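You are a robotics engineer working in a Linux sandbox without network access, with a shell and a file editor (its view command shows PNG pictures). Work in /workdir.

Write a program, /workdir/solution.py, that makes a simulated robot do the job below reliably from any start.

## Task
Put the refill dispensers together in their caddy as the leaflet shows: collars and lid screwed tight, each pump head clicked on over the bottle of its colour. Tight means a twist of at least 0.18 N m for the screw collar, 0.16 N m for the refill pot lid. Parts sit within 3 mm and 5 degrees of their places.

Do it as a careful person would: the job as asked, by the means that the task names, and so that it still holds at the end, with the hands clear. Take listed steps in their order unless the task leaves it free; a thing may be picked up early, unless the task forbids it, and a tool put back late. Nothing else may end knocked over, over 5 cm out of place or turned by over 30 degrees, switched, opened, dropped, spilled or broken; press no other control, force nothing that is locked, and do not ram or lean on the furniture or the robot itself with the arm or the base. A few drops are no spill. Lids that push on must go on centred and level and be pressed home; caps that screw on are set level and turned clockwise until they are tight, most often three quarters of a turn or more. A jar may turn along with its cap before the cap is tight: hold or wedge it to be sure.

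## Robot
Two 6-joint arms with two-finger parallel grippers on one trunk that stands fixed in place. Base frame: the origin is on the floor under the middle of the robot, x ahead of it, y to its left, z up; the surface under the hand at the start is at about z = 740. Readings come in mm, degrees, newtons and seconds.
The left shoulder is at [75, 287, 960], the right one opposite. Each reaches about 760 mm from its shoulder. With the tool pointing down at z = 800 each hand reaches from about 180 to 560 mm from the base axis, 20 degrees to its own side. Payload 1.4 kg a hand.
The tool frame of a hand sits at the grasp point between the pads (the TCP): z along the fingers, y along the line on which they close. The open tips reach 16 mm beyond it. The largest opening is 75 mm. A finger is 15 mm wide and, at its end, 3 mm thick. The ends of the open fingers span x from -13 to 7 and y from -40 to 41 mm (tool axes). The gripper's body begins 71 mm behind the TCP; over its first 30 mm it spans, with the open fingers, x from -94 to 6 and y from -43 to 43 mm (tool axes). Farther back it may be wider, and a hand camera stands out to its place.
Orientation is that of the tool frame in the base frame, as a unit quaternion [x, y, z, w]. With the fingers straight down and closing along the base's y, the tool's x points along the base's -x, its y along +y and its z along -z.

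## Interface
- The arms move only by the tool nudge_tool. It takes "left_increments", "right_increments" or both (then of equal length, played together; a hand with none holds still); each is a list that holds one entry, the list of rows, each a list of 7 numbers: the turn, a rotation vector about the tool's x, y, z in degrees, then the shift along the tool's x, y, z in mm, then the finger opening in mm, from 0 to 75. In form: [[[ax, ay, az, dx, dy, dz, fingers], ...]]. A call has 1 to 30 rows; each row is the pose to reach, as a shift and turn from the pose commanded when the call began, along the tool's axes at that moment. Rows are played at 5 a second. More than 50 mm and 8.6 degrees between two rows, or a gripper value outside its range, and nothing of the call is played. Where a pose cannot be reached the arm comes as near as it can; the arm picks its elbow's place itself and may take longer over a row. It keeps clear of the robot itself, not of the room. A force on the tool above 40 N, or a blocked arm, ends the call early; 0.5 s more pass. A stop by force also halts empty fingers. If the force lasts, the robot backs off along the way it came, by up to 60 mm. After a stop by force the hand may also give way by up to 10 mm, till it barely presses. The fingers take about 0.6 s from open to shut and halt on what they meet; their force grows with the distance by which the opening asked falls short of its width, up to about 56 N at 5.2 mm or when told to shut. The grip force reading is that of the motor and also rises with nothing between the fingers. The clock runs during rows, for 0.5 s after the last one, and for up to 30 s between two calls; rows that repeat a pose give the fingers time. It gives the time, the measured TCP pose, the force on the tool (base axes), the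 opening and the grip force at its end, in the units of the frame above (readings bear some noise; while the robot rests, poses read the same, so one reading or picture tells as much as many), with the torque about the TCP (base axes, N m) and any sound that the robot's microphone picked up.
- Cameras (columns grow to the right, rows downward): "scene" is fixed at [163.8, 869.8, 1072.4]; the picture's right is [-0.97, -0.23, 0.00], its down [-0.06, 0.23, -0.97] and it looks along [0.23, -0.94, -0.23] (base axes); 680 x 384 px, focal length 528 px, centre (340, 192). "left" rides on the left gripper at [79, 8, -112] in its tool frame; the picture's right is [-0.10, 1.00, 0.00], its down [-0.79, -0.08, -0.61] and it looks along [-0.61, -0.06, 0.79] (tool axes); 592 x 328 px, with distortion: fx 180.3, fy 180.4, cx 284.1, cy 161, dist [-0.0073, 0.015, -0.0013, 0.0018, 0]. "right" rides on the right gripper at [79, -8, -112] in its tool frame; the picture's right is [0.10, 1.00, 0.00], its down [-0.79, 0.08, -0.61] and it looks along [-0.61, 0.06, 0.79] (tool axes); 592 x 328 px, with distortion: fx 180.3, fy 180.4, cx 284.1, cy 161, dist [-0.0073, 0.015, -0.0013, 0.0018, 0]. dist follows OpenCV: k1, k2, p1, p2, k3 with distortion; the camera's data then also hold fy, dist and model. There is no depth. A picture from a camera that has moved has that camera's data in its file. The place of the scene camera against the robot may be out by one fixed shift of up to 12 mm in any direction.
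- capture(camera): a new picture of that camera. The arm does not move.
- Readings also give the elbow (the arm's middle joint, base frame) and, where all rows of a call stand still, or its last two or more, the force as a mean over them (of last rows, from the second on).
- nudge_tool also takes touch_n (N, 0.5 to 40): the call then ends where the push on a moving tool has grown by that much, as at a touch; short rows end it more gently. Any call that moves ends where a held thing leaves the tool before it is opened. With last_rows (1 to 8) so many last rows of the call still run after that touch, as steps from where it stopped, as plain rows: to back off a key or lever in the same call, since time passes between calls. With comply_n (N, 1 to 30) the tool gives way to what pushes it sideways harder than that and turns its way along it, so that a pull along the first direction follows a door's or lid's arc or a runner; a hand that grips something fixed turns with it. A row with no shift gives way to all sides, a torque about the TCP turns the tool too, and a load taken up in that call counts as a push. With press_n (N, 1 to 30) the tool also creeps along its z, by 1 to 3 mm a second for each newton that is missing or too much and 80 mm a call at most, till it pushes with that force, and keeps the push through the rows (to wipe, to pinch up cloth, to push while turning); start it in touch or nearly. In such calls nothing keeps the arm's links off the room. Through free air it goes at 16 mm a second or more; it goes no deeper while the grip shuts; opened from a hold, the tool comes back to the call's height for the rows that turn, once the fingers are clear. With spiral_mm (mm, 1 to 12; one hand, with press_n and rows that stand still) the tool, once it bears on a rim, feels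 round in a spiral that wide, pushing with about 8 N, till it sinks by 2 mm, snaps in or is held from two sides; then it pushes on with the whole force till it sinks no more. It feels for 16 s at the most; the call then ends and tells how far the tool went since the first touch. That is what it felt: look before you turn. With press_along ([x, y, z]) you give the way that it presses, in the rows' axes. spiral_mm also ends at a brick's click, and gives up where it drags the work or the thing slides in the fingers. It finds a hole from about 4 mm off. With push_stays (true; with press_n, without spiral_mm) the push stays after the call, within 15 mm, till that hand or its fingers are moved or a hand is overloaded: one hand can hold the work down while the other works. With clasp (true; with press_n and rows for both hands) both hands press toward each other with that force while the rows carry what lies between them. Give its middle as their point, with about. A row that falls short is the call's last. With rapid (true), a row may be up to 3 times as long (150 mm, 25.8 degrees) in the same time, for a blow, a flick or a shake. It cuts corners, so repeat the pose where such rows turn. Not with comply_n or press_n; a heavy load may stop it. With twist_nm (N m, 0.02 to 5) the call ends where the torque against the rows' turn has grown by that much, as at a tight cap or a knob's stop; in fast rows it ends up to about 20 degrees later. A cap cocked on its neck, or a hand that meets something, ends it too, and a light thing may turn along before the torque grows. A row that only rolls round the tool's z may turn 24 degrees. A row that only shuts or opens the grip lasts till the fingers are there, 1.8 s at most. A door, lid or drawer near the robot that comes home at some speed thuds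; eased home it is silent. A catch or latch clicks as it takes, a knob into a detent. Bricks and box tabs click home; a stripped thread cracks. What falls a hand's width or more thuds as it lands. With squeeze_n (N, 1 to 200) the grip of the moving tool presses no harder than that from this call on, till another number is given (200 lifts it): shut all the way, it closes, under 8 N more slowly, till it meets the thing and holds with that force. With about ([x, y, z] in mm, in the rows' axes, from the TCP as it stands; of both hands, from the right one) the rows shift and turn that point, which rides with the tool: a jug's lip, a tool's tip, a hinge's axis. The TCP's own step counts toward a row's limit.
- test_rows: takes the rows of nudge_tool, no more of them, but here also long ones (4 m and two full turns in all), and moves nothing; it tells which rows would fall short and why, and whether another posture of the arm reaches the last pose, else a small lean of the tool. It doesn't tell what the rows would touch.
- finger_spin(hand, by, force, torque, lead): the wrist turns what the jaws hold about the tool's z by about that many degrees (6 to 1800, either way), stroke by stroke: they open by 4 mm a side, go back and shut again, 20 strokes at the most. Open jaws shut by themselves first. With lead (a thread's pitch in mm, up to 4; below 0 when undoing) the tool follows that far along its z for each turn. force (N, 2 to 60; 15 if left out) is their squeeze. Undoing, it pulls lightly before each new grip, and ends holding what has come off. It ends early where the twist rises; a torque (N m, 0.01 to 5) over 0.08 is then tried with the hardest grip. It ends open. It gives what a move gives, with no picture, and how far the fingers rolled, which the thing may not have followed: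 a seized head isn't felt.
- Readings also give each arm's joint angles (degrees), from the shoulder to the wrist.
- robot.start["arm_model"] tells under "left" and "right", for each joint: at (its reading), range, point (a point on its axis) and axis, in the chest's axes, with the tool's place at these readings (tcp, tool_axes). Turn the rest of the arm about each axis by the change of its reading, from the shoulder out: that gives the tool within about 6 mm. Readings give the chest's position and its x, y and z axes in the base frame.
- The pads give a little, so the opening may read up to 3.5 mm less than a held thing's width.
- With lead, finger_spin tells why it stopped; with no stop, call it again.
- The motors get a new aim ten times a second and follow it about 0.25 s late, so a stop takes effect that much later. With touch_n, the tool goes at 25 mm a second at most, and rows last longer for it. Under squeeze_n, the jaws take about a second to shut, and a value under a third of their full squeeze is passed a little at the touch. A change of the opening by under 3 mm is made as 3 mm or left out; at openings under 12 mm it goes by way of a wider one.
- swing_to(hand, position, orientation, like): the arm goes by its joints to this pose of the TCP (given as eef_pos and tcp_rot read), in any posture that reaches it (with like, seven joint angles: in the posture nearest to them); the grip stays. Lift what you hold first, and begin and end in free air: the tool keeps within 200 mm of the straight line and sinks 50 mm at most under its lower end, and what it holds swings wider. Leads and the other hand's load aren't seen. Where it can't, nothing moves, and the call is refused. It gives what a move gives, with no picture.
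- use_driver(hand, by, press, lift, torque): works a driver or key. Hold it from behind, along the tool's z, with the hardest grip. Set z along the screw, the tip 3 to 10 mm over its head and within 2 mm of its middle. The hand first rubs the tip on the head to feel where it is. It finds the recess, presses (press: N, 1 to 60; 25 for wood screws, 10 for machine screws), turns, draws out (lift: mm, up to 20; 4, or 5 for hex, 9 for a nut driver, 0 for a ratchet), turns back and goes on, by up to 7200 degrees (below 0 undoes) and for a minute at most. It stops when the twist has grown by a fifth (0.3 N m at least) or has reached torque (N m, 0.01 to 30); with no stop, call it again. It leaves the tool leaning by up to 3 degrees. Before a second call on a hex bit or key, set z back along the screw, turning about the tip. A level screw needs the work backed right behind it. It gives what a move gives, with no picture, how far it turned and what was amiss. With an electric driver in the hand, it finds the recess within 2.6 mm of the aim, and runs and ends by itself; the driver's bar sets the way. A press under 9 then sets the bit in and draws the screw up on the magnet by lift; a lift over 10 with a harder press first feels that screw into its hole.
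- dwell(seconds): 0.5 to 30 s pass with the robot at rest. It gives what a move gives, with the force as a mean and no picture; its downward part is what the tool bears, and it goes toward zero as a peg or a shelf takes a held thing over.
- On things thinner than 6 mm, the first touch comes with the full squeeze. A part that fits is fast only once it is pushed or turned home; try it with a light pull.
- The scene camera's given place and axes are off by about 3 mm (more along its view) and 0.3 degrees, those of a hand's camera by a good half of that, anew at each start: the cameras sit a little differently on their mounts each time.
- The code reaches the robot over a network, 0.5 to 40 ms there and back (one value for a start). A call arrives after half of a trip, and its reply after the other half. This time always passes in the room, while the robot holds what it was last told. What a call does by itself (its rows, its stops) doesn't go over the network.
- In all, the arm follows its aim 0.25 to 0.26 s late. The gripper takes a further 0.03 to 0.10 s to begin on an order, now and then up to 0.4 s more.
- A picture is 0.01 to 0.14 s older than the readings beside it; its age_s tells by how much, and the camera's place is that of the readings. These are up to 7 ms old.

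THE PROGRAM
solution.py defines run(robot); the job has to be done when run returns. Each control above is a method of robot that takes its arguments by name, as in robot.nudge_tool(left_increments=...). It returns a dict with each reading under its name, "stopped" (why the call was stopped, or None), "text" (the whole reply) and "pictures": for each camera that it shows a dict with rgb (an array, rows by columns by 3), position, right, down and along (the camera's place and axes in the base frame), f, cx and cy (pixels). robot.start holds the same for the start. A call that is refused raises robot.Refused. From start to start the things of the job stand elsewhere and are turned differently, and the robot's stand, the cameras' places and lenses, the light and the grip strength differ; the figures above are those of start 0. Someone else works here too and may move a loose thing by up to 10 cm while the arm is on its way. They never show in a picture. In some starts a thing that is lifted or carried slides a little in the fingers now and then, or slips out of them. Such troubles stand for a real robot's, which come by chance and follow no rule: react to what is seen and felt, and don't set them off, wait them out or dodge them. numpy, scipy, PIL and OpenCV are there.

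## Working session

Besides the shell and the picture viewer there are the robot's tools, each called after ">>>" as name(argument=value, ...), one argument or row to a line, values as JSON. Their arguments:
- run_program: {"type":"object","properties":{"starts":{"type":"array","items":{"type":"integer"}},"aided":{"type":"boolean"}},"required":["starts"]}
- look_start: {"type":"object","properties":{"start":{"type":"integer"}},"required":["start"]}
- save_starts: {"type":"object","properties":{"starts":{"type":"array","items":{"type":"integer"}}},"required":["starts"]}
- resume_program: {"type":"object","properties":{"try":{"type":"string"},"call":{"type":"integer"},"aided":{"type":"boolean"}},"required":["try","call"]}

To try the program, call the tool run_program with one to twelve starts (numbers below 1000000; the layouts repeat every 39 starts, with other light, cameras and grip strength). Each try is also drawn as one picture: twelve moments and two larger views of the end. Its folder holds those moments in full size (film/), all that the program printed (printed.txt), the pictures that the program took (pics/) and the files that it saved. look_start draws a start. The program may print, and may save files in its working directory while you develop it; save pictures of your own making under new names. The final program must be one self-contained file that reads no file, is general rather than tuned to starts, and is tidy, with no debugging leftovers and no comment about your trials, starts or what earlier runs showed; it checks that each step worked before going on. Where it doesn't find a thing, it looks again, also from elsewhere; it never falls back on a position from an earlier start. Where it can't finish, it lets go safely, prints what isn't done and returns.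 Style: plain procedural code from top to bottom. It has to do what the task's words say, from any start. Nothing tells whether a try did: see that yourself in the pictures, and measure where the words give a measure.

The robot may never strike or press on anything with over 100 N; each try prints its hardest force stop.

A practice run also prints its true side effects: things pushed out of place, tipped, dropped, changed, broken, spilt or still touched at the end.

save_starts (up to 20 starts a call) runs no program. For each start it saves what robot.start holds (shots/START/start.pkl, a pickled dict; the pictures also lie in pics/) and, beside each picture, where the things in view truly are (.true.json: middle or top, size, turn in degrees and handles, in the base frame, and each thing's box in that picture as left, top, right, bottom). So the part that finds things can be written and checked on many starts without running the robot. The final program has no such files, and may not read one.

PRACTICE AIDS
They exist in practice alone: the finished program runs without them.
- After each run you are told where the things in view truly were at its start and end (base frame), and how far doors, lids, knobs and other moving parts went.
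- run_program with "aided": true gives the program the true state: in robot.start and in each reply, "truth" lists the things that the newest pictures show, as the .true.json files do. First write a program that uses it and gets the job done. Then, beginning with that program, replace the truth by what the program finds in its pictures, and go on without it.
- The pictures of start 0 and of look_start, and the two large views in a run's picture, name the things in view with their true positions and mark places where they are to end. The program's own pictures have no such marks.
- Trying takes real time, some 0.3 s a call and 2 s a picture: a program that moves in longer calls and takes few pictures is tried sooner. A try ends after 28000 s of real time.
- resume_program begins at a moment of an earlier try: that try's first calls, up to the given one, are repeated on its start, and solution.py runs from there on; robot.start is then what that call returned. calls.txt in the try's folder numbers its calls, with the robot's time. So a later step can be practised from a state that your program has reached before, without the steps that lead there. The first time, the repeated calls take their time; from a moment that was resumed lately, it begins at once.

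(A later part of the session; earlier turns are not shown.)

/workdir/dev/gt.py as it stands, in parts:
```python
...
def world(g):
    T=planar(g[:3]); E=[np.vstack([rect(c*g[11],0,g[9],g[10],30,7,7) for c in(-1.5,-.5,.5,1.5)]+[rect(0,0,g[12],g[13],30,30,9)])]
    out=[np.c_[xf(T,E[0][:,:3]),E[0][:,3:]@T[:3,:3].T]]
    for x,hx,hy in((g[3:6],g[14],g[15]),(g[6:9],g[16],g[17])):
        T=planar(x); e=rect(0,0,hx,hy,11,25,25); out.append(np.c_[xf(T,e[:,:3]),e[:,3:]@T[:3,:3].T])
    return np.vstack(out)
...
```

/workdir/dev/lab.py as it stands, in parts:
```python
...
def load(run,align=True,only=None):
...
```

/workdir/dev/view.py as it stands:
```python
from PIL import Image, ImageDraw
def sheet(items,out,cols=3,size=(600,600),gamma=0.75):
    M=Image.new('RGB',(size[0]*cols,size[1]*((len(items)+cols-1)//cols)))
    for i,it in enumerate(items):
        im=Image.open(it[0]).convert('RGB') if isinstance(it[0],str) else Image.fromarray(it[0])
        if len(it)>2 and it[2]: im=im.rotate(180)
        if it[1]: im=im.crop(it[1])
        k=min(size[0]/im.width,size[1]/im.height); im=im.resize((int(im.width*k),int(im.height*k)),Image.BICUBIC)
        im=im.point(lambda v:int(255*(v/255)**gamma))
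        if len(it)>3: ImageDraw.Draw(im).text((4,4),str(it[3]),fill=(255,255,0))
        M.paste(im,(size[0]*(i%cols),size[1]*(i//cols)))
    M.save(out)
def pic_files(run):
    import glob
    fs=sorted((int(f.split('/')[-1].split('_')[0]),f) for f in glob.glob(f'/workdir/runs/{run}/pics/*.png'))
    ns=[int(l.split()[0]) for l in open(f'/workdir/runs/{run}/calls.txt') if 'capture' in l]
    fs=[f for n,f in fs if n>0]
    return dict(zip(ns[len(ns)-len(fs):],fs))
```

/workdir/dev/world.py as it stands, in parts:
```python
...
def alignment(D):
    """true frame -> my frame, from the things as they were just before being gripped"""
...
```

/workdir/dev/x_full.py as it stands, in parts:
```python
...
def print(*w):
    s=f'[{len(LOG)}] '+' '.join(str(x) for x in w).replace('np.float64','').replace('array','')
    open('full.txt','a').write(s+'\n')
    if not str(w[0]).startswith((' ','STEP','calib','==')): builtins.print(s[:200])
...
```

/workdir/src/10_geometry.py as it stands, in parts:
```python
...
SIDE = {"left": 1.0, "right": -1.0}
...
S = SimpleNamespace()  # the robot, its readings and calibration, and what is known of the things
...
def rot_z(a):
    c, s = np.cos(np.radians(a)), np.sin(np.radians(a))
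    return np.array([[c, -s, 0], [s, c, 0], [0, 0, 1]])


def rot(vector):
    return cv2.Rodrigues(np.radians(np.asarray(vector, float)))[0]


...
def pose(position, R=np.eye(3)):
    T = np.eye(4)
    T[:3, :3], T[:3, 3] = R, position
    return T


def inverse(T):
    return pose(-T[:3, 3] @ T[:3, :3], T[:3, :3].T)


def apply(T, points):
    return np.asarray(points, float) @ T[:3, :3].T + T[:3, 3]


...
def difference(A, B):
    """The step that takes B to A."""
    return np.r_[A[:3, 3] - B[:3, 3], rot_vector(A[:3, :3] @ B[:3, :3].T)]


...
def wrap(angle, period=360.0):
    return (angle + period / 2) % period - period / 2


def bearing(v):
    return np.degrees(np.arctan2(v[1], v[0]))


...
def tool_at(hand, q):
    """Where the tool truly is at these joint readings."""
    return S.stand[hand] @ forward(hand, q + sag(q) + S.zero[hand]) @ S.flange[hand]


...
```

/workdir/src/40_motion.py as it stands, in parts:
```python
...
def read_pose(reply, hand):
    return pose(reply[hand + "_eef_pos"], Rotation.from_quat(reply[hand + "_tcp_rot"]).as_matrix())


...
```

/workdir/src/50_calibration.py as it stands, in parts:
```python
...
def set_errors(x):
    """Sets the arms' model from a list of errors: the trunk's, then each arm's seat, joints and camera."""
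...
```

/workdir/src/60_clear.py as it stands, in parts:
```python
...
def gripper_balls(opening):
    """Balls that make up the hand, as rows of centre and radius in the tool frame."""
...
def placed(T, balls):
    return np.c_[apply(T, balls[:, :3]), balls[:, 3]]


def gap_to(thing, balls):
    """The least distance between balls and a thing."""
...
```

```bash
cd /workdir && cat src/75_screwing.py src/80_job.py && cat dev/dbg.py dev/x_full.py dev/build.py && cat dev/x6.py
```

```text
# ---------------------------------------------------------------- screwing

LEAD = 3.0
TIGHT = 0.29  # N m, well above what is asked for and well below what strips a thread


def stroke_range(hand, cap, pitch):
    """The longest run of grip yaws, in the cap's frame, over which the hand can turn it."""
    outward = bearing(cap.T[:3, 3] - shoulder(hand)) - bearing(cap.T[:, 0])
    runs = [[]]
    for yaw in outward + np.arange(-105, 106, 7.5):
        if stance_cost(hand, cap.T @ grip_pose(cap.kind, yaw, pitch), GRIP[cap.kind][0] + 11, 16, stack_at(cap.T)) < 2.5:
            runs[-1].append(yaw)
        else:
            runs.append([])
    run = max(runs, key=len) or [0]
    return run[0], run[-1]


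def best_strokes(cap):
    """The hand and pitch that turn the cap farthest in one stroke, and the yaws at the stroke's ends."""
    options = [(hand, pitch, *stroke_range(hand, cap, pitch)) for hand in SIDE for pitch in (0, 8, 15, 22, 30)]
    hand, pitch, last, first = max(options, key=lambda o: min(o[3] - o[2], 150) - 1.5 * o[1] + 20 * (o[0] == S.working) - 200 * (o[3] - o[2] < 20))
    if first - last < 20:
        raise Mishap("no hand can turn it there")
    return hand, pitch, last, first


def arc(hand, cap, pitch, start, end, step, force=0.0):
    """The joints that take the hand round the cap's axis between two yaws, pushing down with a force."""
    rows = []
    for yaw in np.linspace(start, end, int(abs(end - start) / step) + 2)[1:]:
        grip = grip_pose(cap.kind, yaw, pitch)
        q = joints_at(hand, raised(cap.T @ grip, 1.5))
        rows.append(q + torques(hand, q, -UP * force, inverse(grip)[:3, 3]) / STIFFNESS)
    return rows


def yaw_on(hand, cap, near):
    """The hand's yaw in the cap's frame."""
    return near + wrap(bearing((inverse(cap.T) @ tool(hand))[:, 1]) - 90 - near)


def twist_of(hand):
    """The clockwise twist with which the hand turns, without the joints' friction."""
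    return S.reading[hand + "_ft_torque"][2] - 0.04


def tighten(hand, cap, pitch, yaw, last):
    """Turns on in small steps, pressing down so that the caddy stays; tells whether the cap got tight."""
    firm = 0
    while yaw - 4 > last - 8 and firm < 2:
        rows = arc(hand, cap, pitch, yaw, yaw - 3.6, 1.5, 7.0)
        play(hand, rows + rows[-1:])
        yaw = yaw_on(hand, cap, yaw)
        note("   tighten", round(yaw, 1), round(twist_of(hand), 2), S.reading[hand + "_ft_torque"])
        firm = firm + 1 if twist_of(hand) > TIGHT else 0
    return firm == 2


def screw(cap):
    """Turns a cap that sits on its neck clockwise, stroke by stroke, till it is tight."""
    hand, pitch, last, first = best_strokes(cap)
    note("  strokes", hand, pitch, round(last), round(first))
    size, turn, tight = GRIP[cap.kind][0], 0.0, False
    travel(hand, raised(cap.T @ grip_pose(cap.kind, first, pitch), 30), size + 11)
    sight_pocket(look(hand), cap.seat[0])
    while not tight:
        if turn > 1400:
            raise Mishap("it turns without getting tight")
        settle(hand, raised(cap.T @ grip_pose(cap.kind, first, pitch), 1.5), 1.0, tries=3)
        shut_on(hand, size, 45)
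        rows = arc(hand, cap, pitch, first, last, 7 if turn < 400 else 4, 2.5)
        stopped = play(hand, rows + rows[-1:], twist_nm=0.15)
        yaw = yaw_on(hand, cap, (first + last) / 2)
        note("  stroke", round(turn + first - yaw), stopped, round(twist_of(hand), 2), difference(tool(hand), cap.T @ grip_pose(cap.kind, yaw, pitch))[:3], width(hand))
        if stopped or twist_of(hand) > 0.15:
            tight = tighten(hand, cap, pitch, yaw, last)
            yaw = yaw_on(hand, cap, yaw)
        turn += first - yaw
        height = max(cap.seat[1] - LEAD * (first - yaw) / 360, HOME[cap.kind])
        cap.T, cap.seat = raised(cap.T, height - cap.seat[1]), (cap.seat[0], height)
        relax(hand)
        set_fingers(hand, size + 11)
        if not tight:
            play(hand, arc(hand, cap, pitch, yaw, first, 8))
    withdraw(hand, 45)
# ---------------------------------------------------------------- the job

COLOURS = ("green", "blue", "pink", "gold")  # of the jars, pocket by pocket
# Heights of a part's foot over the pocket's floor: where it may catch, where it comes to rest, and where it ends.
CATCH = {"bottle": 22, "pot": 22, "insert": 32, "collar": 95, "lid": 56, "head": 122.5}
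REST = {"bottle": 0, "pot": 0, "insert": 14, "collar": 88, "lid": 50, "head": 119}
HOME = {"bottle": 0, "pot": 0, "insert": 14, "collar": 82, "lid": 45, "head": 114}
# The heights from which it is looked at on its way down.
HOVER = {"bottle": (47, 27), "pot": (47, 27), "insert": (114, 38), "collar": (138, 112), "lid": (78, 62), "head": (147, 129)}


def parts_in(pocket):
    return [thing for thing in S.things if thing.seat is not None and thing.seat[0] == pocket]


def sight_pocket(view, pocket):
    """Measures where the caddy and the jar in a pocket stand; gives the pose of that jar's foot or of the pocket."""
    if not refit(S.caddy, [view], standing(S.caddy, 3)):
        raise Mishap("the caddy is not where it was")
    follow_caddy()
    axis = seat_at(pocket, 0)
    for jar in parts_in(pocket):
        if jar.kind in ("bottle", "pot") and refit(jar, [view], standing(jar, 1)):
            axis[:2, 3] = jar.T[:2, 3]
    for part in parts_in(pocket):
        part.T = raised(axis, part.seat[1])
    return axis


def height_of(hand):
    return held_pose(hand)[2, 3] - TABLE - POCKET_FLOOR


def bring_over(thing, pocket):
    """Fetches a part and holds it just over its place; gives the hand and the part's pose at height zero."""
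    kind = thing.kind
    plan = fetch(thing, lambda: [(0, seat_at(pocket, REST[kind]))], True)
    hand, base = plan.hand, seat_at(pocket, 0) @ plan.turn
    travel(hand, raised(base, HOVER[kind][0]) @ inverse(thing.held))
    base = sight_pocket(check_load(hand), pocket) @ plan.turn
    if kind in ("insert", "collar"):
        hold_at(hand, raised(base, HOVER[kind][0] - 12), 1.2)
    hold_at(hand, raised(base, HOVER[kind][1]), 1.2)
    base = sight_pocket(check_load(hand, kind != "insert"), pocket) @ plan.turn
    hold_at(hand, raised(base, CATCH[kind] + 3))
    note("  hover", difference(held_pose(hand), base))
    return hand, base


def feel_in(hand, base, force):
    """Lowers the held part, circling where it catches, till it rests in its place."""
    kind = S.holding[hand].kind
    catch, rest = CATCH[kind], REST[kind]
    through = catch - min(3.5, (catch - rest) / 2)
    bear(hand, raised(base, catch - 2), force - 1.5)
    note("  touch", difference(held_pose(hand), base))
    for radii in ((0.5, 2.5), (2.5, 4.5), (4.5, 7)):
        if height_of(hand) > through:
            bear(hand, raised(base, catch), force, radii, 3)
            note("  wiggle", difference(held_pose(hand), base))
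    if height_of(hand) > through:
        raise Mishap("it does not go in")
    for _ in range(6):
        height = height_of(hand)
        bear(hand, pose([*held_pose(hand)[:2, 3], base[2, 3] + max(height - 6, rest)], base[:3, :3]), force - 0.5, (1, 1), 1)
        note("  down", difference(held_pose(hand), base))
        if height_of(hand) > height - 1 or height_of(hand) < rest + 1:
            break
    if height_of(hand) > rest + 6:
        raise Mishap("it sticks on the way in")


def check_seat(thing, height):
    """Looks whether a part sits at this height in its pocket."""
    pocket = thing.seat[0]
    thing.seat = pocket, height
    sight_pocket(look(S.working), pocket)
    spread = [0.5, 0.5, 3, 1, 1, standing(thing, 2)[5]]
    seen = refit(thing, [look(S.working)], spread)
    note("  seat", seen, difference(thing.T, seat_at(pocket, height)))
    follow_caddy()


def place_caddy():
    """Stands the caddy where both hands can work on it."""
    caddy = S.caddy
    if not S.front_known:
        locate_caddy()
        find_front()
        S.front_known = True
    plan = fetch(caddy, caddy_places, False)
    set_down(plan.hand, plan.goal, plan.goal)
    locate_caddy()


def put_in(thing, pocket):
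    """Puts a jar into its pocket, an insert into its bottle or a cap on its neck."""
    hand, base = bring_over(thing, pocket)
    feel_in(hand, base, {"bottle": 4.5, "pot": 4.5, "insert": 2.5}.get(thing.kind, 3.5))
    let_go(hand, 55 if thing.kind == "bottle" else 40)
    thing.seat = pocket, REST[thing.kind]
    check_seat(thing, REST[thing.kind])


def screw_on(cap, pocket):
    if cap.seat is None:
        put_in(cap, pocket)
    screw(cap)
    check_seat(cap, HOME[cap.kind])


def click_on(head, pocket):
    """Sets a head on its stem and presses till it snaps."""
    hand, base = bring_over(head, pocket)
    bear(hand, raised(base, CATCH["head"] - 2), 1.5)
    note("  touch", difference(held_pose(hand), base))
    for radii in ((0.5, 2.5), (2.5, 4.5)):
        if height_of(hand) > REST["head"] + 1:
            bear(hand, raised(base, CATCH["head"] - 2), 2.5, radii, 3)
            note("  wiggle", difference(held_pose(hand), base))
    for force in (8, 13, 17, 21):
        bear(hand, pose([*held_pose(hand)[:2, 3], base[2, 3] + REST["head"]], base[:3, :3]), force)
        note("  press", force, difference(held_pose(hand), base), "snap" in S.reading["text"])
        if "snap" in S.reading["text"]:
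            break
    else:
        raise Mishap("it does not click on")
    relax(hand)
    let_go(hand, 40)
    head.seat = pocket, HOME["head"]
    check_seat(head, HOME["head"])


def next_of(kind, colour=None):
    """A part of this kind that is not yet in the caddy; one whose place is known comes first."""
    loose = [thing for thing in S.things if thing.kind == kind and colour in (None, thing.colour) and thing.seat is None]
    return min(loose, key=lambda thing: np.inf if thing.T is None else thing.T[0, 3])


def look_round():
    """Calibrates the arms and finds the furniture and the parts."""
    views, T = learn_the_arms()
    learn_wood(views)
    S.caddy, S.front_known = new_thing("caddy", T), False
    find_furniture(views)
    for T in rack_places():
        new_thing("insert", T, "white")
    for kind, colour in ([("bottle", colour) for colour in COLOURS[:3]] + [(kind, "gold") for kind in ("pot", "lid") + 3 * ("collar",)]
                         + [("head", colour) for colour in COLOURS[:3]]):
        find(new_thing(kind, None, colour), views)


def achieve(what, step, *arguments):
    """Tries a step till it has worked; tells whether it has."""
    note("STEP", what)
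    for _ in range(5):
        try:
            step(*arguments)
            return True
        except Mishap as mishap:
            print(f"{what}: {mishap}")
        for _ in range(2):
            try:
                recover()
                break
            except Mishap as mishap:
                print(f"{what}, getting clear: {mishap}")
    return False


def run(robot):
    begin(robot)
    look_round()
    steps = [(f"the {COLOURS[pocket]} {kind} into its pocket", put_in, kind, COLOURS[pocket], pocket)
             for kind, pocket in (("pot", 3), ("bottle", 0), ("bottle", 1), ("bottle", 2))]
    steps += [(f"an insert into the {COLOURS[pocket]} bottle", put_in, "insert", None, pocket) for pocket in range(3)]
    steps += [(f"a collar on the {COLOURS[pocket]} bottle", screw_on, "collar", None, pocket) for pocket in range(3)]
    steps += [(f"the {COLOURS[pocket]} head on its bottle", click_on, "head", COLOURS[pocket], pocket) for pocket in range(3)]
    steps += [("the lid on the pot", screw_on, "lid", None, 3)]
    left = [what for what, *_ in steps]
    if achieve("the caddy to a handy place", place_caddy):
        for what, step, kind, colour, pocket in steps:
            if not achieve(what, step, next_of(kind, colour), pocket):
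                break
            left.remove(what)
    travel(S.working, parking_pose(S.working))
    print("Not done: " + "; ".join(left) if left else "All done.")
import pickle, time
LOG=[]; TRUTH={}
class Spy:
    def __init__(s,robot): s.r=robot; s.start=robot.start; s.Refused=robot.Refused; s.note(robot.start)
    def note(s,r):
        for t in r.get('truth',[]) or []:
            k=t['name']
            if k in('pump insert','screw collar','pump head'):
                TRUTH[k]=[u for u in TRUTH.get(k,[]) if np.linalg.norm(np.subtract(u['centre'],t['centre']))>15]+[t]
            else: TRUTH[k]=[t]
    def __getattr__(s,name):
        def f(**k):
            r=getattr(s.r,name)(**k); s.note(r)
            LOG.append(dict(call=name,args=k,**{a:({c:{u:v for u,v in p.items() if u!='rgb'} for c,p in b.items()} if a=='pictures' else b) for a,b in r.items()},things=[(t.number,t.kind,t.colour,None if t.T is None else t.T.copy(),t.held,t.seat) for t in S.things if t.kind in RESTS] if name=='capture' else None,q={h:S.q[h]+S.slack[h] for h in S.q},opening=dict(S.opening),n=len(LOG)+1)); return r
        return f
def dump(**k):
    pickle.dump(dict(start={k:v for k,v in S.robot.start.items() if k!='pictures'},log=LOG,errors=getattr(S,'errors',None),truth=TRUTH,**k),open('log.pkl','wb'))
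def truth_pose(t):
    return pose([t['centre'][0],t['centre'][1],t['foot_top_z'][0]],rot_z(t['yaw']))
np.set_printoptions(precision=2, suppress=True, linewidth=200)
def checkpoint(tag=''):
    n=len(LOG)+getattr(S,'calls0',0); d={k:v for k,v in vars(S).items() if k not in('robot','reading')}; d['calls0']=n
    pickle.dump(d,open(f'state_{n}.pkl','wb')); print('== checkpoint',n,tag,round(time.process_time()))
def restore(robot,run,n):
    begin(Spy(robot)); vars(S).update(pickle.load(open(f'/workdir/runs/{run}/state_{n}.pkl','rb')))
    global NUMBERS; NUMBERS=itertools.count(1000)
import builtins, traceback
_lines=[]
def print(*w):
    s=f'[{len(LOG)}] '+' '.join(str(x) for x in w).replace('np.float64','').replace('array','')
    open('full.txt','a').write(s+'\n')
    if not str(w[0]).startswith((' ','STEP','calib','==')): builtins.print(s[:200])
def note(*w):
    if w[0]=='STEP': checkpoint(w[1])
    print(*w)
    if w[0] in('  refit','  load','  shut','  seat') and LOG[-1].get('truth'):
        pass
_run=run
def run(robot):
    try: _run(Spy(robot))
    except Exception: print('CRASH',traceback.format_exc()[-900:]); builtins.print(traceback.format_exc()[-700:])
    finally: dump(things=S.things)
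"""build.py [extra files...] : solution.py = src/*.py + extras"""
import glob,sys
out=''.join(open(f).read().rstrip('\n')+'\n\n\n' for f in sorted(glob.glob('/workdir/src/*.py'))+sys.argv[1:]).rstrip('\n')+'\n'
compile(out,'solution.py','exec'); open('/workdir/solution.py','w').write(out); print(len(out.split('\n')),'lines')
def run(robot):
    import glob
    n=max(int(f.split('_')[-1][:-4]) for f in glob.glob('/workdir/runs/023_start1/state_*.pkl'))
    restore(robot,'023_start1',n); hand='right'; S.working=hand
    head=[t for t in S.things if t.kind=='head' and t.colour=='blue'][0]
    def show(tag):
        r=S.robot.capture(camera=hand)
        print(tag,[(t['name'][-6:],t['centre'],t['yaw']) for t in r['truth'] if t['name'] in('pump head','bottle caddy','toner dispenser','pump insert') and (abs(t['centre'][1]-head.T[1,3])<25 or 'caddy' in t['name'])],round(bearing(tool(hand)[:,1]),1),S.reading[hand+'_ft_torque'],width(hand))
    opts=[(stance_cost(hand,head.T@grip_pose('head',y,p),30,30,stack_at(head.T)),y,p) for y in(270,262,278) for p in (0,7.5,15)]
    c,y,p=min(opts); print(opts); G=head.T@grip_pose('head',y,p)
    travel(hand,raised(G,30),30); show('over')
    settle(hand,raised(G,1),1.0); shut_on(hand,18,30); show('shut')
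    c=head.T[:3,3]
    for a in (-3,-6,-9,-12,-20,-12,-6):
        go(hand,turned(raised(G,1),c,UP*a),pace=3); show(a)
    relax(hand); set_fingers(hand,30); withdraw(hand,35); show('end'); dump()
```

```bash
cd /workdir && cat tmp/p.py; echo ------; cat tmp/g.py; echo ------; cat dev/lab.py; echo -----; cat dev/calls.py; echo ----; cat dev/sh.py; echo ---; cat dev/world.py; ls runs | tail -20
```

```text
exec(open('/workdir/dev/lab.py').read()); exec(open('/workdir/dev/world.py').read())
def note(*w): pass
for n in sys.argv[1:]:
    D,V=load3(f'022_start{n}'); learn_wood(V); S.things=[]; S.working=None; S.caddy=new_thing('caddy',D['caddy']); find_furniture(V)
    w=share_maps(V,('wood',),744)[0]; print(n,'front',(w[:45:2,np.abs(YS)<300]>.7).mean(1).round(1))
    for T in rack_places(): print(against(new_thing('insert',T,'white'),D['truth']))
    for k,c in [('bottle',c) for c in('green','blue','pink')]+[('pot','gold'),('lid','gold')]+[('collar','gold')]*3+[('head',c) for c in('green','blue','pink')]: find(new_thing(k,None,c),V)
    def show(th,goals,seated):
        t0=time.time(); takes,puts=stances(th,[(0,th.T)],False),stances(th,goals,True,seated); p=link(th.kind,takes,puts); t1=time.time()
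        r=plan_relay(th,takes,puts) if p.cost>14 and takes else SimpleNamespace(total=np.inf); t2=time.time()
        v=viewpoint(centre(th),190+np.linalg.norm(extent(th.kind)[1]),[th])
        print(' ',th.kind,th.colour,centre(th).round(),len(takes),len(puts),*[f'{q.cost:.1f} {q.hand[0]} {q.take[0]},{q.take[1]} {q.put[0]},{q.put[1]} {q.goal[:2,3].round()} t{tilt_of(q.goal):.0f}' for q in (p,r) if hasattr(q,'hand')],f'tot {r.total:.1f} view {v[0]:.1f} {v[1]} time {t1-t0:.1f} {t2-t1:.1f} {time.time()-t2:.1f}')
    G=caddy_places(); show(S.caddy,G,False); S.caddy.T=G[0][1]; print(G[0][0],G[0][1][:2,3],bearing(G[0][1][:,0]))
    for k,c,p in [('pot',None,3)]+[(k,COLOURS[p] if k in('bottle','head') else None,p) for k in('bottle','insert','collar','head') for p in range(3)]+[('lid',None,3)]:
        th=next_of(k,c); show(th,[(0,seat_at(p,REST[k]))],True); th.seat=(p,HOME[k]); follow_caddy()
        if k in('lid','collar'): print('    ',best_strokes(th))
------
exec(open('/workdir/dev/lab.py').read())
for run in sys.argv[1:]:
    D=pickle.load(open(f'/workdir/runs/{run}/log.pkl','rb')); C={h:read_pose(D['start'],h) for h in SIDE}; R=[]
    for l in D['log']:
        if l['call']!='nudge_tool': continue
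        h=[k for k in l['args'] if 'incr' in k][0].split('_')[0]; rows=np.array(l['args'][h+'_increments'][0]); r=rows[-1]
        C[h]=C[h]@pose(r[3:6],rot(r[:3])); M=read_pose(l,h)
        if l['stopped']: C[h]=M; continue
        if 'out of reach' in l['text']: break
        d=difference(M,C[h]); R.append([l['n'],np.linalg.norm(d[:3]),np.linalg.norm(d[3:]),np.linalg.norm(l[h+'_wrist_force']),np.linalg.norm(r[3:6]),rows[-1,6],len(rows),*d[:3]])
    R=np.array(R); far=R[:,4]>24
    print(run,len(R),'long moves lag',np.percentile(R[far,1],[50,90,97]),'force',np.percentile(R[far,3],[50,90,97]),'| open',np.percentile(R[R[:,5]>0,1],[50,90,99,100]),np.percentile(R[R[:,5]>0,3],[50,90,99,100]))
    for r in R[(R[:,1]>7)&((R[:,5]>0)|far&(R[:,6]>8))][:6]: print('    ',r.round(1))
------
import glob, pickle, sys, time, os, json
for f in sorted(glob.glob('/workdir/src/*.py')): exec(compile(open(f).read(),f,'exec'))
sys.path.insert(0,'/workdir/dev')
from view import *
np.set_printoptions(precision=2, suppress=True, linewidth=200)
def T_of(p,q): return pose(p,Rotation.from_quat(q).as_matrix())
def camT(p):
    R=np.array([p['right'],p['down'],p['along']]).T; U,_,V=np.linalg.svd(R); return pose(p['position'],U@V)
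def overlay(view,items,k=3,crop=None,others=()):
    im=cv2.resize(view.lens['rgb'],None,fx=k,fy=k,interpolation=cv2.INTER_CUBIC)
    cs,_=cv2.findContours(cv2.resize(view.free,None,fx=k,fy=k,interpolation=cv2.INTER_NEAREST),cv2.RETR_LIST,cv2.CHAIN_APPROX_NONE); cv2.drawContours(im,cs,-1,(0,0,255),1)
    allp=[]
    for th,T in items:
        P,uv,n=visible_edges(view,th,T,[o for o in others if o is not th])
        if not len(P): continue
        d,s=nearest_edges(view.image,uv,n,2); allp.append(uv)
        for a,e,q in zip(uv,d,s): cv2.circle(im,tuple(np.round((a+.5)*k-.5).astype(int)),1 if k<5 else 2,(0,255,0) if abs(e)<.6 and q>10 else (255,0,0),-1)
    if crop and allp:
        uv=np.vstack(allp); lo=np.maximum(uv.min(0)-crop,0)*k; hi=(uv.max(0)+crop)*k; im=im[int(lo[1]):int(hi[1]),int(lo[0]):int(hi[0])]
    return np.ascontiguousarray(im[::-1,::-1])
def truths(st,L):
    TR={}
    for l in [st]+L:
        for t in l.get('truth',[]): TR[t['name'],tuple(t['centre'])]=t
    return list(TR.values())
def load(run,align=True,only=None):
    D=pickle.load(open(f'/workdir/runs/{run}/log.pkl','rb'))
    S.zero={};S.stand={};S.flange={}; set_errors(D['errors']); V=[]; files=pic_files(run); w=dict(left=75,right=75)
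    for l in D['log']:
        if l['call']=='capture':
            h=l['args']['camera']
            if h=='scene': continue
            if only and l['n'] not in only: continue
            if 'rgb' not in l['pictures'][h]: l['pictures'][h]['rgb']=np.array(Image.open(files[l['n']]).convert('RGB'))
            v=make_view(h,l['pictures'][h],l['q'][h],w[h]); v.n=l['n']; v.truth=l.get('truth'); v.things=l.get('things'); V.append(v)
        elif 'left_width' in l: w={h:l[h+'_width'] for h in SIDE}
    if align and D['truth']:
        t=D['truth']['bottle caddy'][0]; T=pose([*t['centre'][:2],740],rot_z(t['yaw']))
        fs=[s for s in (sight_caddy(v,[T]) for v in V[:22:3]) if s and np.linalg.norm(s.T[:3,3]-T[:3,3])<25]
        d=np.median([difference(s.T,T) for s in fs],0); d[2:5]=0; A=T@inverse(moved(T,d)); D['align']=A
        for h in SIDE: S.stand[h]=A@S.stand[h]
        for v in V: v.camera=camera_pose(v)
    return D,V
def mosaic(V,z=740,step=1.5):
    xs,ys=np.arange(100,800,step),np.arange(-650,650,step); acc=0;W=0
    for v in V:
        im,ok=top_view(v,z,xs,ys); g=np.stack(np.broadcast_arrays(xs[:,None],ys[None,:],float(z)),-1)-v.camera[:3,3]
        w=ok*(abs(g[...,2])/np.linalg.norm(g,axis=2))**12; acc=acc+im*w[...,None]; W=W+w
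    im=(acc/(W[...,None]+1e-12)).astype(np.uint8)[::-1,::-1].copy()
    for x in range(100,800,100): cv2.line(im,(0,int((xs[-1]-x)/step)),(len(ys),int((xs[-1]-x)/step)),(0,255,255),1)
    for y in range(-600,650,100): cv2.line(im,(int((ys[-1]-y)/step),0),(int((ys[-1]-y)/step),len(xs)),(0,255,255) if y else (255,0,0),1)
    return im
def load2(run,n):
    ns={}; exec(open('/workdir/dev/cal.py').read().split('def use_cal')[0],ns)
    D=pickle.load(open(f'/workdir/runs/{run}/log.pkl','rb'))
    S.zero={};S.stand={};S.flange={}; set_errors(np.array(ns['CAL'][n][0])); V={}; w={h:D['start'][h+'_width'] for h in SIDE}
    for h in SIDE: S.stand[h]=np.array(ns['CAL'][n][1])@S.stand[h]
    for l in D['log']:
        if l['call']=='capture':
            h=l['args']['camera']
            if h=='scene': continue
            v=make_view(h,l['pictures'][h],l['q'][h],w[h]); v.n=l['n']; v.truth=l.get('truth'); v.w=w[h]; V[v.n]=v
        elif 'left_width' in l: w={h:l[h+'_width'] for h in SIDE}
    return D,V
def rectify(v,O,ex,ey,us,vs,k=6,grid=10):
    u=np.arange(us[0],us[1],1/k); w=np.arange(vs[1],vs[0],-1/k)
    P=np.array(O,float)+u[None,:,None]*np.array(ex)+w[:,None,None]*np.array(ey)
    im=sample(v.lens['rgb'],project(v.lens,v.camera,P),cv2.INTER_CUBIC).copy()
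    for a in range(-300,300,grid):
        for b in range(-300,300,grid):
            if us[0]<a<us[1] and vs[0]<b<vs[1]: cv2.circle(im,(int((a-us[0])*k),int((vs[1]-b)*k)),2 if a and b else 3,(255,0,0),-1)
    return im
def facing(v,p,us,vs,k=6,grid=10):
    d=unit((np.array(p,float)-v.camera[:3,3])*[1,1,0]); return rectify(v,p,np.cross(d,UP),UP,us,vs,k,grid)
def zoom(v,p,half=40,k=5):
    u=project(v.lens,v.camera,np.array([p],float))[0]; im=cv2.getRectSubPix(v.lens['rgb'],(2*half,2*half),tuple(map(float,np.round(u)+.5)))
    return cv2.resize(im[::-1,::-1],None,fx=k,fy=k,interpolation=cv2.INTER_CUBIC)
def scatter(xs,ys,lim,title,size=300):
    im=np.full((size,size,3),255,np.uint8); f=lambda v,l:int(size/2+v/l*size/2)
    for g in np.arange(-5,5,.5): cv2.line(im,(f(g,lim[0]),0),(f(g,lim[0]),size),(220,)*3 if g else (0,0,0)); cv2.line(im,(0,f(g,lim[1])),(size,f(g,lim[1])),(220,)*3 if g else (0,0,0))
    for (x,y),c in zip(zip(xs,ys),[(255,0,0),(0,0,255),(0,160,0),(0,0,0)]):
        for a,b in zip(x,y): cv2.circle(im,(f(a,lim[0]),f(-b,lim[1])),2,c,-1)
    cv2.putText(im,title,(4,14),0,.45,(0,0,0)); return im
def load3(run):
    import re
    D,V=load(run,False); w=open(f'/workdir/runs/{run}/printed.txt').read().strip().split('\n')[-1]
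    a=[float(x) for x in re.findall(r'-?\d+\.?\d*',w)]; t=D['truth']['bottle caddy'][0]
    T=pose(a[:3],rot_z(t['yaw']+wrap(a[3]-t['yaw'],180))); D['caddy']=pose([*t['centre'][:2],740],rot_z(t['yaw'])); A=D['caddy']@inverse(T)
    for h in SIDE: S.stand[h]=A@S.stand[h]
    for v in V: v.camera=camera_pose(v)
    return D,V
S.wood={}
def classes(v):
    im=np.zeros(v.image.shape,np.uint8)
    for k,c in dict(green=(0,200,0),blue=(0,90,255),pink=(255,0,200),gold=(255,200,0),grey=(70,70,70),white=(255,255,255)).items(): im[colours(v)[k]]=c
    return im
-----
"""calls.py run first last [-t]: readings of the calls"""
import sys,pickle,numpy as np
np.set_printoptions(precision=1,suppress=True,linewidth=200)
D=pickle.load(open(f'/workdir/runs/{sys.argv[1]}/log.pkl','rb'))
for l in D['log'][int(sys.argv[2])-1:int(sys.argv[3])]:
    if l['call']=='capture':
        if '-c' in sys.argv: print(l['n'],'capture',[(t['name'][-8:],t['centre'],t['yaw'],t['tilt']) for t in l.get('truth') or [] if any(k in t['name'] for k in sys.argv[sys.argv.index('-c')+1].split(','))])
        continue
    h=[k for k in l['args'] if 'incr' in k][0].split('_')[0]; r=np.array(l['args'][h+'_increments'][0])
    print(l['n'],h[0],len(r),r[-1],'|',np.array(l[h+'_eef_pos']),np.array(l[h+'_wrist_force']),l[h+'_width'],np.delete(l[h+'_joint angles'],2) if '-q' in sys.argv else '',[x[:330] for x in l['text'].split('\n') if not x.startswith(('time','left_','right_','chest'))])
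----
"""sh.py run first last [cols] [crop] [k]: contact sheet of a run's hand pictures (numbers are call numbers)"""
import sys,glob; sys.path.insert(0,'/workdir/dev')
from view import *
run=sys.argv[1]; a=int(sys.argv[2]); b=int(sys.argv[3])
cols=int(sys.argv[4]) if len(sys.argv)>4 else 3; crop=eval(sys.argv[5]) if len(sys.argv)>5 else (108,0,508,328); k=float(sys.argv[6]) if len(sys.argv)>6 else 1.2
it=[(f,crop,True,n) for n,f in pic_files(run).items() if a<=n<=b]
sheet(it,'/workdir/tmp/a.png',cols,(int((crop[2]-crop[0])*k),int((crop[3]-crop[1])*k)),.8); print([i[3] for i in it])
---
KINDS={'bottle caddy':('caddy',None),'cleanser dispenser':('bottle','green'),'toner dispenser':('bottle','blue'),'lotion dispenser':('bottle','pink'),'refill pot':('pot','gold'),'refill pot lid':('lid','gold'),'screw collar':('collar','gold'),'pump head':('head',None),'pump insert':('insert','white'),'pump board':('board',None),'bottle board':('tray',None)}
def against(th,truth):
    ts=[t for n,L in truth.items() for t in L if n in KINDS and KINDS[n][0]==th.kind and KINDS[n][1] in (None,th.colour)]
    if not ts or th.T is None: return None
    c=apply(th.T,extent(th.kind)[0]); t=min(ts,key=lambda t:np.linalg.norm((c-t['centre'])[:2]))
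    per={'bottle':90,'pot':90,'head':360,'caddy':360,'board':360,'tray':360}.get(th.kind,1e-3)
    return np.r_[c-t['centre'],wrap(bearing(th.T[:,0])-t['yaw'],per),tilt_of(th.T)-t['tilt']]
def of(kind,colour=None): return [t for t in S.things if t.kind==kind and colour in(None,t.colour)]
def alignment(D):
    """true frame -> my frame, from the things as they were just before being gripped"""
    caps=[l for l in D['log'] if l['call']=='capture']; P=[];Q=[]
    for c,d in zip(caps,caps[1:]):
        for t,u in zip(c['things'],d['things']):
            if t[4] is None and u[4] is not None and t[3] is not None or (t[1]=='caddy' and t[4] is None and c['n']%5==0 and c['n']>100):
                ce=apply(t[3],extent(t[1])[0]); tr=[x['centre'] for x in c['truth'] if KINDS.get(x['name'],(0,))[0]==t[1] and np.linalg.norm(x['centre']-ce)<28]
                if tr: P.append(tr[0]); Q.append(ce)
    P=np.array(P);Q=np.array(Q); w=np.ones(len(P))
    for _ in range(6):
        p=(P*w[:,None]).sum(0)/w.sum(); q=(Q*w[:,None]).sum(0)/w.sum(); a=P-p;b=Q-q
        yaw=np.degrees(np.arctan2((w*(a[:,0]*b[:,1]-a[:,1]*b[:,0])).sum(),(w*(a[:,:2]*b[:,:2]).sum(1)).sum()))
        A=pose((q-rot_z(yaw)@p)*[1,1,0],rot_z(yaw)); r=np.linalg.norm((apply(A,P)-Q)[:,:2],axis=1); w=1/(1+(r/1.5)**2)
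    return A,np.median(r)
022_start0
022_start10
022_start15
022_start16
022_start17
022_start2
022_start26
022_start30
022_start4
022_start6
022_start8
022_start9
023_start0
023_start1
023_start10
023_start20
023_start3
023_start9
024_start1
025_start1
```

```bash
cd /workdir && export OMP_NUM_THREADS=1 OPENBLAS_NUM_THREADS=1 && cat > tmp/b.py <<'E'
exec(open('/workdir/dev/lab.py').read()); exec(open('/workdir/dev/world.py').read())
for run in sys.argv[1:]:
    D=pickle.load(open(f'/workdir/runs/{run}/log.pkl','rb')); S.zero={};S.stand={};S.flange={}; set_errors(D['errors']); A,_=alignment(D)
    rack=[t for t in D['things'] if t.kind=='rack'][0]
    tb=D['truth']['pump board'][0]; TB=A@pose([*tb['centre'][:2],740],rot_z(tb['yaw']))
    board=[t for t in D['things'] if t.kind=='board'][0]
    print(run,'board err',(inverse(TB)@board.T)[:3,3],wrap(bearing(board.T[:,0])-bearing(TB[:,0]),180), [ (k,v[0]['centre'],v[0]['size']) for k,v in D['truth'].items() if 'rack' in k])
    C={h:read_pose(D['start'],h) for h in SIDE}
    for l in D['log']:
        if l['call']!='nudge_tool': continue
        h=[k for k in l['args'] if 'incr' in k][0].split('_')[0]; rows=np.array(l['args'][h+'_increments'][0]); r=rows[-1]
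        C[h]=C[h]@pose(r[3:6],rot(r[:3])); M=read_pose(l,h)
        if l['stopped']: C[h]=M; continue
        if 'out of reach' in l['text']: break
        d=difference(M,C[h])
        if r[6]>0 and np.linalg.norm(d[:3])>8.5:
            T=tool_at(h,np.delete(l[h+'_joint angles'],2))
            pts=apply(rack.T,[(x,y,90) for x in np.arange(-100,101,2) for y in (-13,13)]); loc=apply(inverse(T),pts)
            B=gripper_balls(round(l[h+'_width'])); dd=np.linalg.norm(loc[:,None]-B[None,:,:3],axis=2)-B[None,:,3]; i,j=np.unravel_index(dd.argmin(),dd.shape)
            near=loc[(loc[:,0]>-95)&(loc[:,0]<8)]; near=near[np.abs(near[:,1])<60]
            print('  ',l['n'],h,'w',l[h+'_width'],'lag',d[:3],'F',np.array(l[h+'_wrist_force']),'gap',round(gap_to(rack,placed(T,B)),1),'pt',loc[i],'ball',B[j], 'edge',near[[0,-1]].round().tolist() if len(near) else '')
E
python3 tmp/b.py 023_start9 023_start10 023_start20 023_start1 023_start3 023_start0
```

```text
023_start9 board err [ 0.6  -1.01  0.34] -0.723837739819885 []
   373 right w 48.3 lag [-3.22 -0.46 12.68] F [-7.4  0.7 13.1] gap 15.8 pt [-54.86  49.24 -54.47] ball [-50.77  34.07 -56.     0.  ] edge [[-23.0, 60.0, -59.0], [-55.0, 49.0, -54.0]]
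   374 right w 48.3 lag [-4.3  -0.13 12.43] F [-6.4  0.9 12.1] gap 15.8 pt [-53.58  49.87 -55.03] ball [-49.11  36.33 -62.     0.  ] edge [[-23.0, 60.0, -59.0], [-55.0, 49.0, -55.0]]
   375 right w 48.3 lag [-3.8  -0.62 12.03] F [-6.9  1.9 12.3] gap 15.1 pt [-55.07  48.46 -54.24] ball [-50.77  34.07 -56.     0.  ] edge [[-21.0, 60.0, -59.0], [-55.0, 48.0, -54.0]]
   376 right w 48.3 lag [-3.31 -0.91 12.02] F [-6.2  1.5 12.4] gap 15.1 pt [-55.01  48.48 -54.44] ball [-50.77  34.07 -56.     0.  ] edge [[-21.0, 60.0, -59.0], [-55.0, 48.0, -54.0]]
   377 right w 48.3 lag [-3.01 -0.54 11.92] F [-6.5  0.1 12.4] gap 15.0 pt [-55.59  48.24 -54.36] ball [-50.77  34.07 -56.     0.  ] edge [[-22.0, 59.0, -59.0], [-56.0, 48.0, -54.0]]
   378 right w 48.3 lag [-2.75 -0.74 11.69] F [-6.5  0.9 12.3] gap 15.1 pt [-51.89  49.7  -55.43] ball [-49.11  36.33 -62.     0.  ] edge [[-22.0, 60.0, -59.0], [-56.0, 48.0, -55.0]]
   379 right w 48.3 lag [-2.55 -0.65 11.69] F [-6.2 -0.2 11.6] gap 14.6 pt [-55.38  47.87 -54.56] ball [-50.77  34.07 -56.     0.  ] edge [[-20.0, 60.0, -59.0], [-55.0, 48.0, -55.0]]
   535 right w 41.2 lag [2.38 3.99 8.56] F [0. 1. 2.] gap 221.2 pt [ -56.83 -239.26   33.97] ball [-19.  -23.5   3.    0. ] edge 
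023_start10 board err [14.99 13.65  0.6 ] 1.6957940393214557 []
   309 right w 46.8 lag [ 2.    2.59 13.87] F [-1.5  1.1  7.4] gap 17.3 pt [  3.42  61.33 -50.34] ball [  7.    45.36 -56.     0.  ] edge [[-4.0, 60.0, -49.0], [-93.0, 40.0, -38.0]]
   311 right w 46.4 lag [ 1.85  2.72 23.15] F [-3.7  1.6 13.5] gap 17.9 pt [  3.9   62.57 -53.68] ball [  7.  47. -62.   0.] edge [[-8.0, 60.0, -52.0], [-95.0, 40.0, -41.0]]
   312 right w 46.4 lag [ 1.42  1.67 22.54] F [-4.5  1.7 12.3] gap 18.0 pt [  4.66  63.1  -54.25] ball [  7.  47. -62.   0.] edge [[-11.0, 60.0, -52.0], [-94.0, 41.0, -41.0]]
   313 right w 46.4 lag [ 0.98  1.97 22.03] F [-5.6  1.5 11.6] gap 17.9 pt [  3.74  63.06 -54.86] ball [  7.  47. -62.   0.] edge [[-12.0, 60.0, -53.0], [-95.0, 41.0, -42.0]]
   314 right w 46.4 lag [ 1.27  2.15 21.82] F [-3.   1.8 10.5] gap 17.5 pt [  3.73  62.26 -54.1 ] ball [  7.  47. -62.   0.] edge [[-8.0, 60.0, -53.0], [-95.0, 40.0, -41.0]]
   315 right w 46.4 lag [-1.57  1.02 18.06] F [-6.1  1.8  9.3] gap 18.7 pt [  3.4   64.99 -58.59] ball [  7.  47. -62.   0.] edge [[-20.0, 60.0, -55.0], [-93.0, 44.0, -45.0]]
   316 right w 46.4 lag [-2.81  0.35 17.54] F [-6.5  1.8  8. ] gap 19.2 pt [  3.64  65.69 -59.08] ball [  7.  47. -62.   0.] edge [[-23.0, 60.0, -55.0], [-93.0, 44.0, -46.0]]
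   317 right w 46.4 lag [-3.28  0.88 16.02] F [-7.6  1.1  8.4] gap 19.4 pt [  2.18  65.73 -60.5 ] ball [  7.  47. -62.   0.] edge [[-25.0, 60.0, -57.0], [-95.0, 45.0, -47.0]]
   387 right w 46.4 lag [-0.97  1.39 14.32] F [-6.3  0.9  7.5] gap 14.3 pt [  5.39  61.27 -62.02] ball [  7.  47. -62.   0.] edge [[-4.0, 60.0, -61.0], [-95.0, 46.0, -49.0]]
   388 right w 46.4 lag [-2.59  0.95 12.95] F [-8.3  0.7  8.7] gap 13.6 pt [  5.68  60.55 -62.74] ball [  7.  47. -62.   0.] edge [[2.0, 60.0, -62.0], [-94.0, 46.0, -49.0]]
   389 right w 46.4 lag [-2.37  0.32 11.61] F [-10.2   1.9   7.4] gap 15.2 pt [  5.05  62.11 -65.32] ball [  7.  47. -62.   0.] edge [[-11.0, 60.0, -63.0], [-93.0, 48.0, -52.0]]
   390 right w 46.4 lag [-2.34 -0.07 11.17] F [-4.8  1.2  7.9] gap 14.7 pt [  5.28  61.66 -64.87] ball [  7.  47. -62.   0.] edge [[-6.0, 60.0, -63.0], [-95.0, 47.0, -51.0]]
   488 right w 42.1 lag [4.9  5.39 8.3 ] F [0.5 0.4 1.5] gap 324.0 pt [ -48.6  -346.01   44.09] ball [  7. -45. -62.   0.] edge 
023_start20 board err [ 2.08 -0.59  0.23] 0.0991370448117408 []
   352 right w 46.5 lag [ 1.16  1.46 15.78] F [-4.3 -1.3 11.4] gap 12.9 pt [-55.08 -44.54 -52.  ] ball [-50.77 -33.07 -56.     0.  ] edge [[-55.0, -45.0, -52.0], [-10.0, -60.0, -58.0]]
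   353 right w 46.5 lag [ 1.58  1.31 15.66] F [-4.4 -0.9 12.5] gap 13.1 pt [-55.11 -44.92 -52.32] ball [-50.77 -33.07 -56.     0.  ] edge [[-55.0, -45.0, -52.0], [-12.0, -60.0, -58.0]]
   354 right w 46.5 lag [ 1.92  1.14 15.66] F [-5.2 -2.7 11.2] gap 12.5 pt [-54.71 -44.34 -52.15] ball [-50.77 -33.07 -56.     0.  ] edge [[-55.0, -44.0, -52.0], [-10.0, -60.0, -58.0]]
   355 right w 46.5 lag [ 2.39  1.8  15.26] F [-5.2 -1.4 11.7] gap 12.7 pt [-54.34 -44.74 -52.43] ball [-50.77 -33.07 -56.     0.  ] edge [[-54.0, -45.0, -52.0], [-9.0, -60.0, -59.0]]
   356 right w 46.8 lag [ 2.69  1.42 15.34] F [-5.2 -0.4 11.9] gap 11.8 pt [-54.5  -44.1  -52.29] ball [-50.77 -33.57 -56.     0.  ] edge [[-55.0, -44.0, -52.0], [-8.0, -60.0, -59.0]]
   357 right w 46.5 lag [ 2.86  1.98 15.04] F [-5.3 -2.  12.6] gap 12.4 pt [-54.13 -44.5  -52.57] ball [-50.77 -33.07 -56.     0.  ] edge [[-54.0, -45.0, -53.0], [-9.0, -60.0, -59.0]]
   358 right w 46.5 lag [ 3.22  1.55 14.97] F [-1.   1.6 10. ] gap 11.9 pt [-54.3  -43.86 -52.44] ball [-50.77 -33.07 -56.     0.  ] edge [[-54.0, -44.0, -52.0], [-7.0, -60.0, -59.0]]
023_start1 board err [1.21 0.66 0.39] 0.19930358288502248 []
   150 left w 51.3 lag [ 4.24 -6.7   4.43] F [ 0.  -1.2  0.5] gap 171.5 pt [-90.92 193.14   2.02] ball [-79.  28. -86.  16.] edge 
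   182 left w 51.3 lag [ 2.88 -4.75  7.77] F [-1.5  0.5  1.8] gap 186.9 pt [-152.14  192.6     7.31] ball [-79.  28. -86.  16.] edge 
   410 right w 41.8 lag [ 7.63  9.71 10.69] F [0.1 1.1 0.9] gap 216.1 pt [ -79.91 -222.06   64.46] ball [-19. -24.   3.   0.] edge 
   487 right w 41.5 lag [3.62 4.32 6.56] F [-0.2 -0.1  1.5] gap 254.4 pt [-127.63 -246.51   68.82] ball [-42. -24. -20.   0.] edge 
023_start3 board err [-0.26  5.2   0.43] -1.0484855683177017 []
   167 left w 51.2 lag [ 3.98 -4.65  6.48] F [ 0.4 -0.5  1.4] gap 164.2 pt [-161.91  158.75   11.28] ball [-94.   28.5 -62.    0. ] edge 
   288 right w 22.8 lag [12.07  4.58  9.69] F [3.1 2.6 1.8] gap 10.9 pt [  6.26 -16.64  29.66] ball [  7.  -14.5  16.    0. ] edge [[-3.0, 24.0, 36.0], [8.0, -24.0, 28.0]]
023_start0 board err [ -61.62 -171.32    0.32] -40.42270563355814 []
   136 left w 51.1 lag [-1.18 -3.56 10.31] F [-1.8  0.5 -0.3] gap 52.4 pt [-69.65 -79.83 -30.29] ball [-62.57 -28.5  -38.     0.  ] edge 
```

```bash
cd /workdir && export OMP_NUM_THREADS=1 OPENBLAS_NUM_THREADS=1 && cat > tmp/b2.py <<'E'
exec(open('/workdir/dev/lab.py').read()); exec(open('/workdir/dev/world.py').read())
for run in sys.argv[1:]:
    D=pickle.load(open(f'/workdir/runs/{run}/log.pkl','rb')); A,r=alignment(D); print(run,A[:2,3],bearing(A[:,0]),r)
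    for name,kind in (('pump board','board'),('bottle board','tray')):
        L=[t for l in D['log'] for t in l.get('truth') or [] if t['name']==name]
        b=[t for t in D['things'] if t.kind==kind][0]
        print('  ',name,L[0]['centre'],L[0]['yaw'],L[-1]['centre'],L[-1]['yaw'],'mine',apply(inverse(A),b.T[:3,3]),bearing(b.T[:,0])-bearing(A[:,0]))
E
python3 tmp/b2.py 023_start9 023_start10 023_start20 023_start1 023_start3 023_start0; sed -n 1,40p runs/023_start10/printed.txt | cut -c1-250
```

```text
023_start9 [ 5.74 -0.59] 0.8430892238006952 0.9753995164149138
   pump board [362.0, -254.0, 789.0] -95.0 [363.0, -255.0, 789.0] -94.0 mine [ 361.95 -255.53  740.34] -94.72383773981988
   bottle board [349.0, 289.0, 745.0] -89.0 [349.0, 289.0, 745.0] -89.0 mine [350.25 289.54 740.12] -89.10623450926762
023_start10 [-5.35  3.77] -1.4767188399730504 1.2153431981875955
   pump board [465.0, -355.0, 789.0] -90.0 [453.0, -341.0, 789.0] -91.0 mine [ 466.39 -356.22  740.6 ] -89.30420596067854
   bottle board [465.0, 200.0, 745.0] -90.0 [465.0, 200.0, 745.0] -90.0 mine [465.35 200.25 740.27] -89.80256416790823
023_start20 [-5.45  2.36] -1.8680011099240073 0.7641092999762078
   pump board [365.0, -255.0, 789.0] -90.0 [366.0, -254.0, 789.0] -90.0 mine [ 365.41 -256.08  740.23] -89.90086295518826
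   bottle board [364.0, 313.0, 745.0] -89.0 [363.0, 313.0, 745.0] -89.0 mine [364.4  314.6  740.37] -89.80328339841
023_start1 [-3.98 -1.19] -0.824588122516859 1.1164111766092526
   pump board [456.0, -247.0, 789.0] -91.0 [457.0, -247.0, 789.0] -91.0 mine [ 457.64 -248.22  740.39] -90.80069641711498
   bottle board [465.0, 300.0, 745.0] -90.0 [465.0, 300.0, 745.0] -90.0 mine [467.7  302.6  740.39] -90.24490520582023
023_start3 [3.33 5.45] -1.137874239217671 0.7348263358441071
   pump board [415.0, -205.0, 789.0] -90.0 [410.0, -206.0, 789.0] -89.0 mine [ 415.19 -205.65  740.43] -90.0484855683177
   bottle board [434.0, 349.0, 745.0] -80.0 [434.0, 349.0, 745.0] -80.0 mine [436.3  349.56 740.14] -79.49537629876195
023_start0 [-9.49  1.57] -0.6028501508987033 0.6943416643305688
   pump board [352.0, -214.0, 789.0] -86.0 [518.0, -140.0, 789.0] -46.0 mine [ 351.95 -214.68  740.32] -86.42270563355814
   bottle board [365.0, 350.0, 745.0] -90.0 [371.0, 396.0, 745.0] -89.0 mine [366.76 351.79 740.4 ] -90.37222818430406
[577] the green head on its bottle: the arm has stopped: out of reach
[598] the green head on its bottle: the arm has stopped: stopped in row 4 (right hand): the force on the tool passed its limit at 42 N (the readings are from after the stop); the commanded pose is now
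[619] the green head on its bottle: the caddy is not where it was
[646] the green head on its bottle: the arm has stopped: out of reach
[666] the green head on its bottle: it is not where it was
[669] Not done: the green head on its bottle; the blue head on its bottle; the pink head on its bottle; the lid on the pot
```

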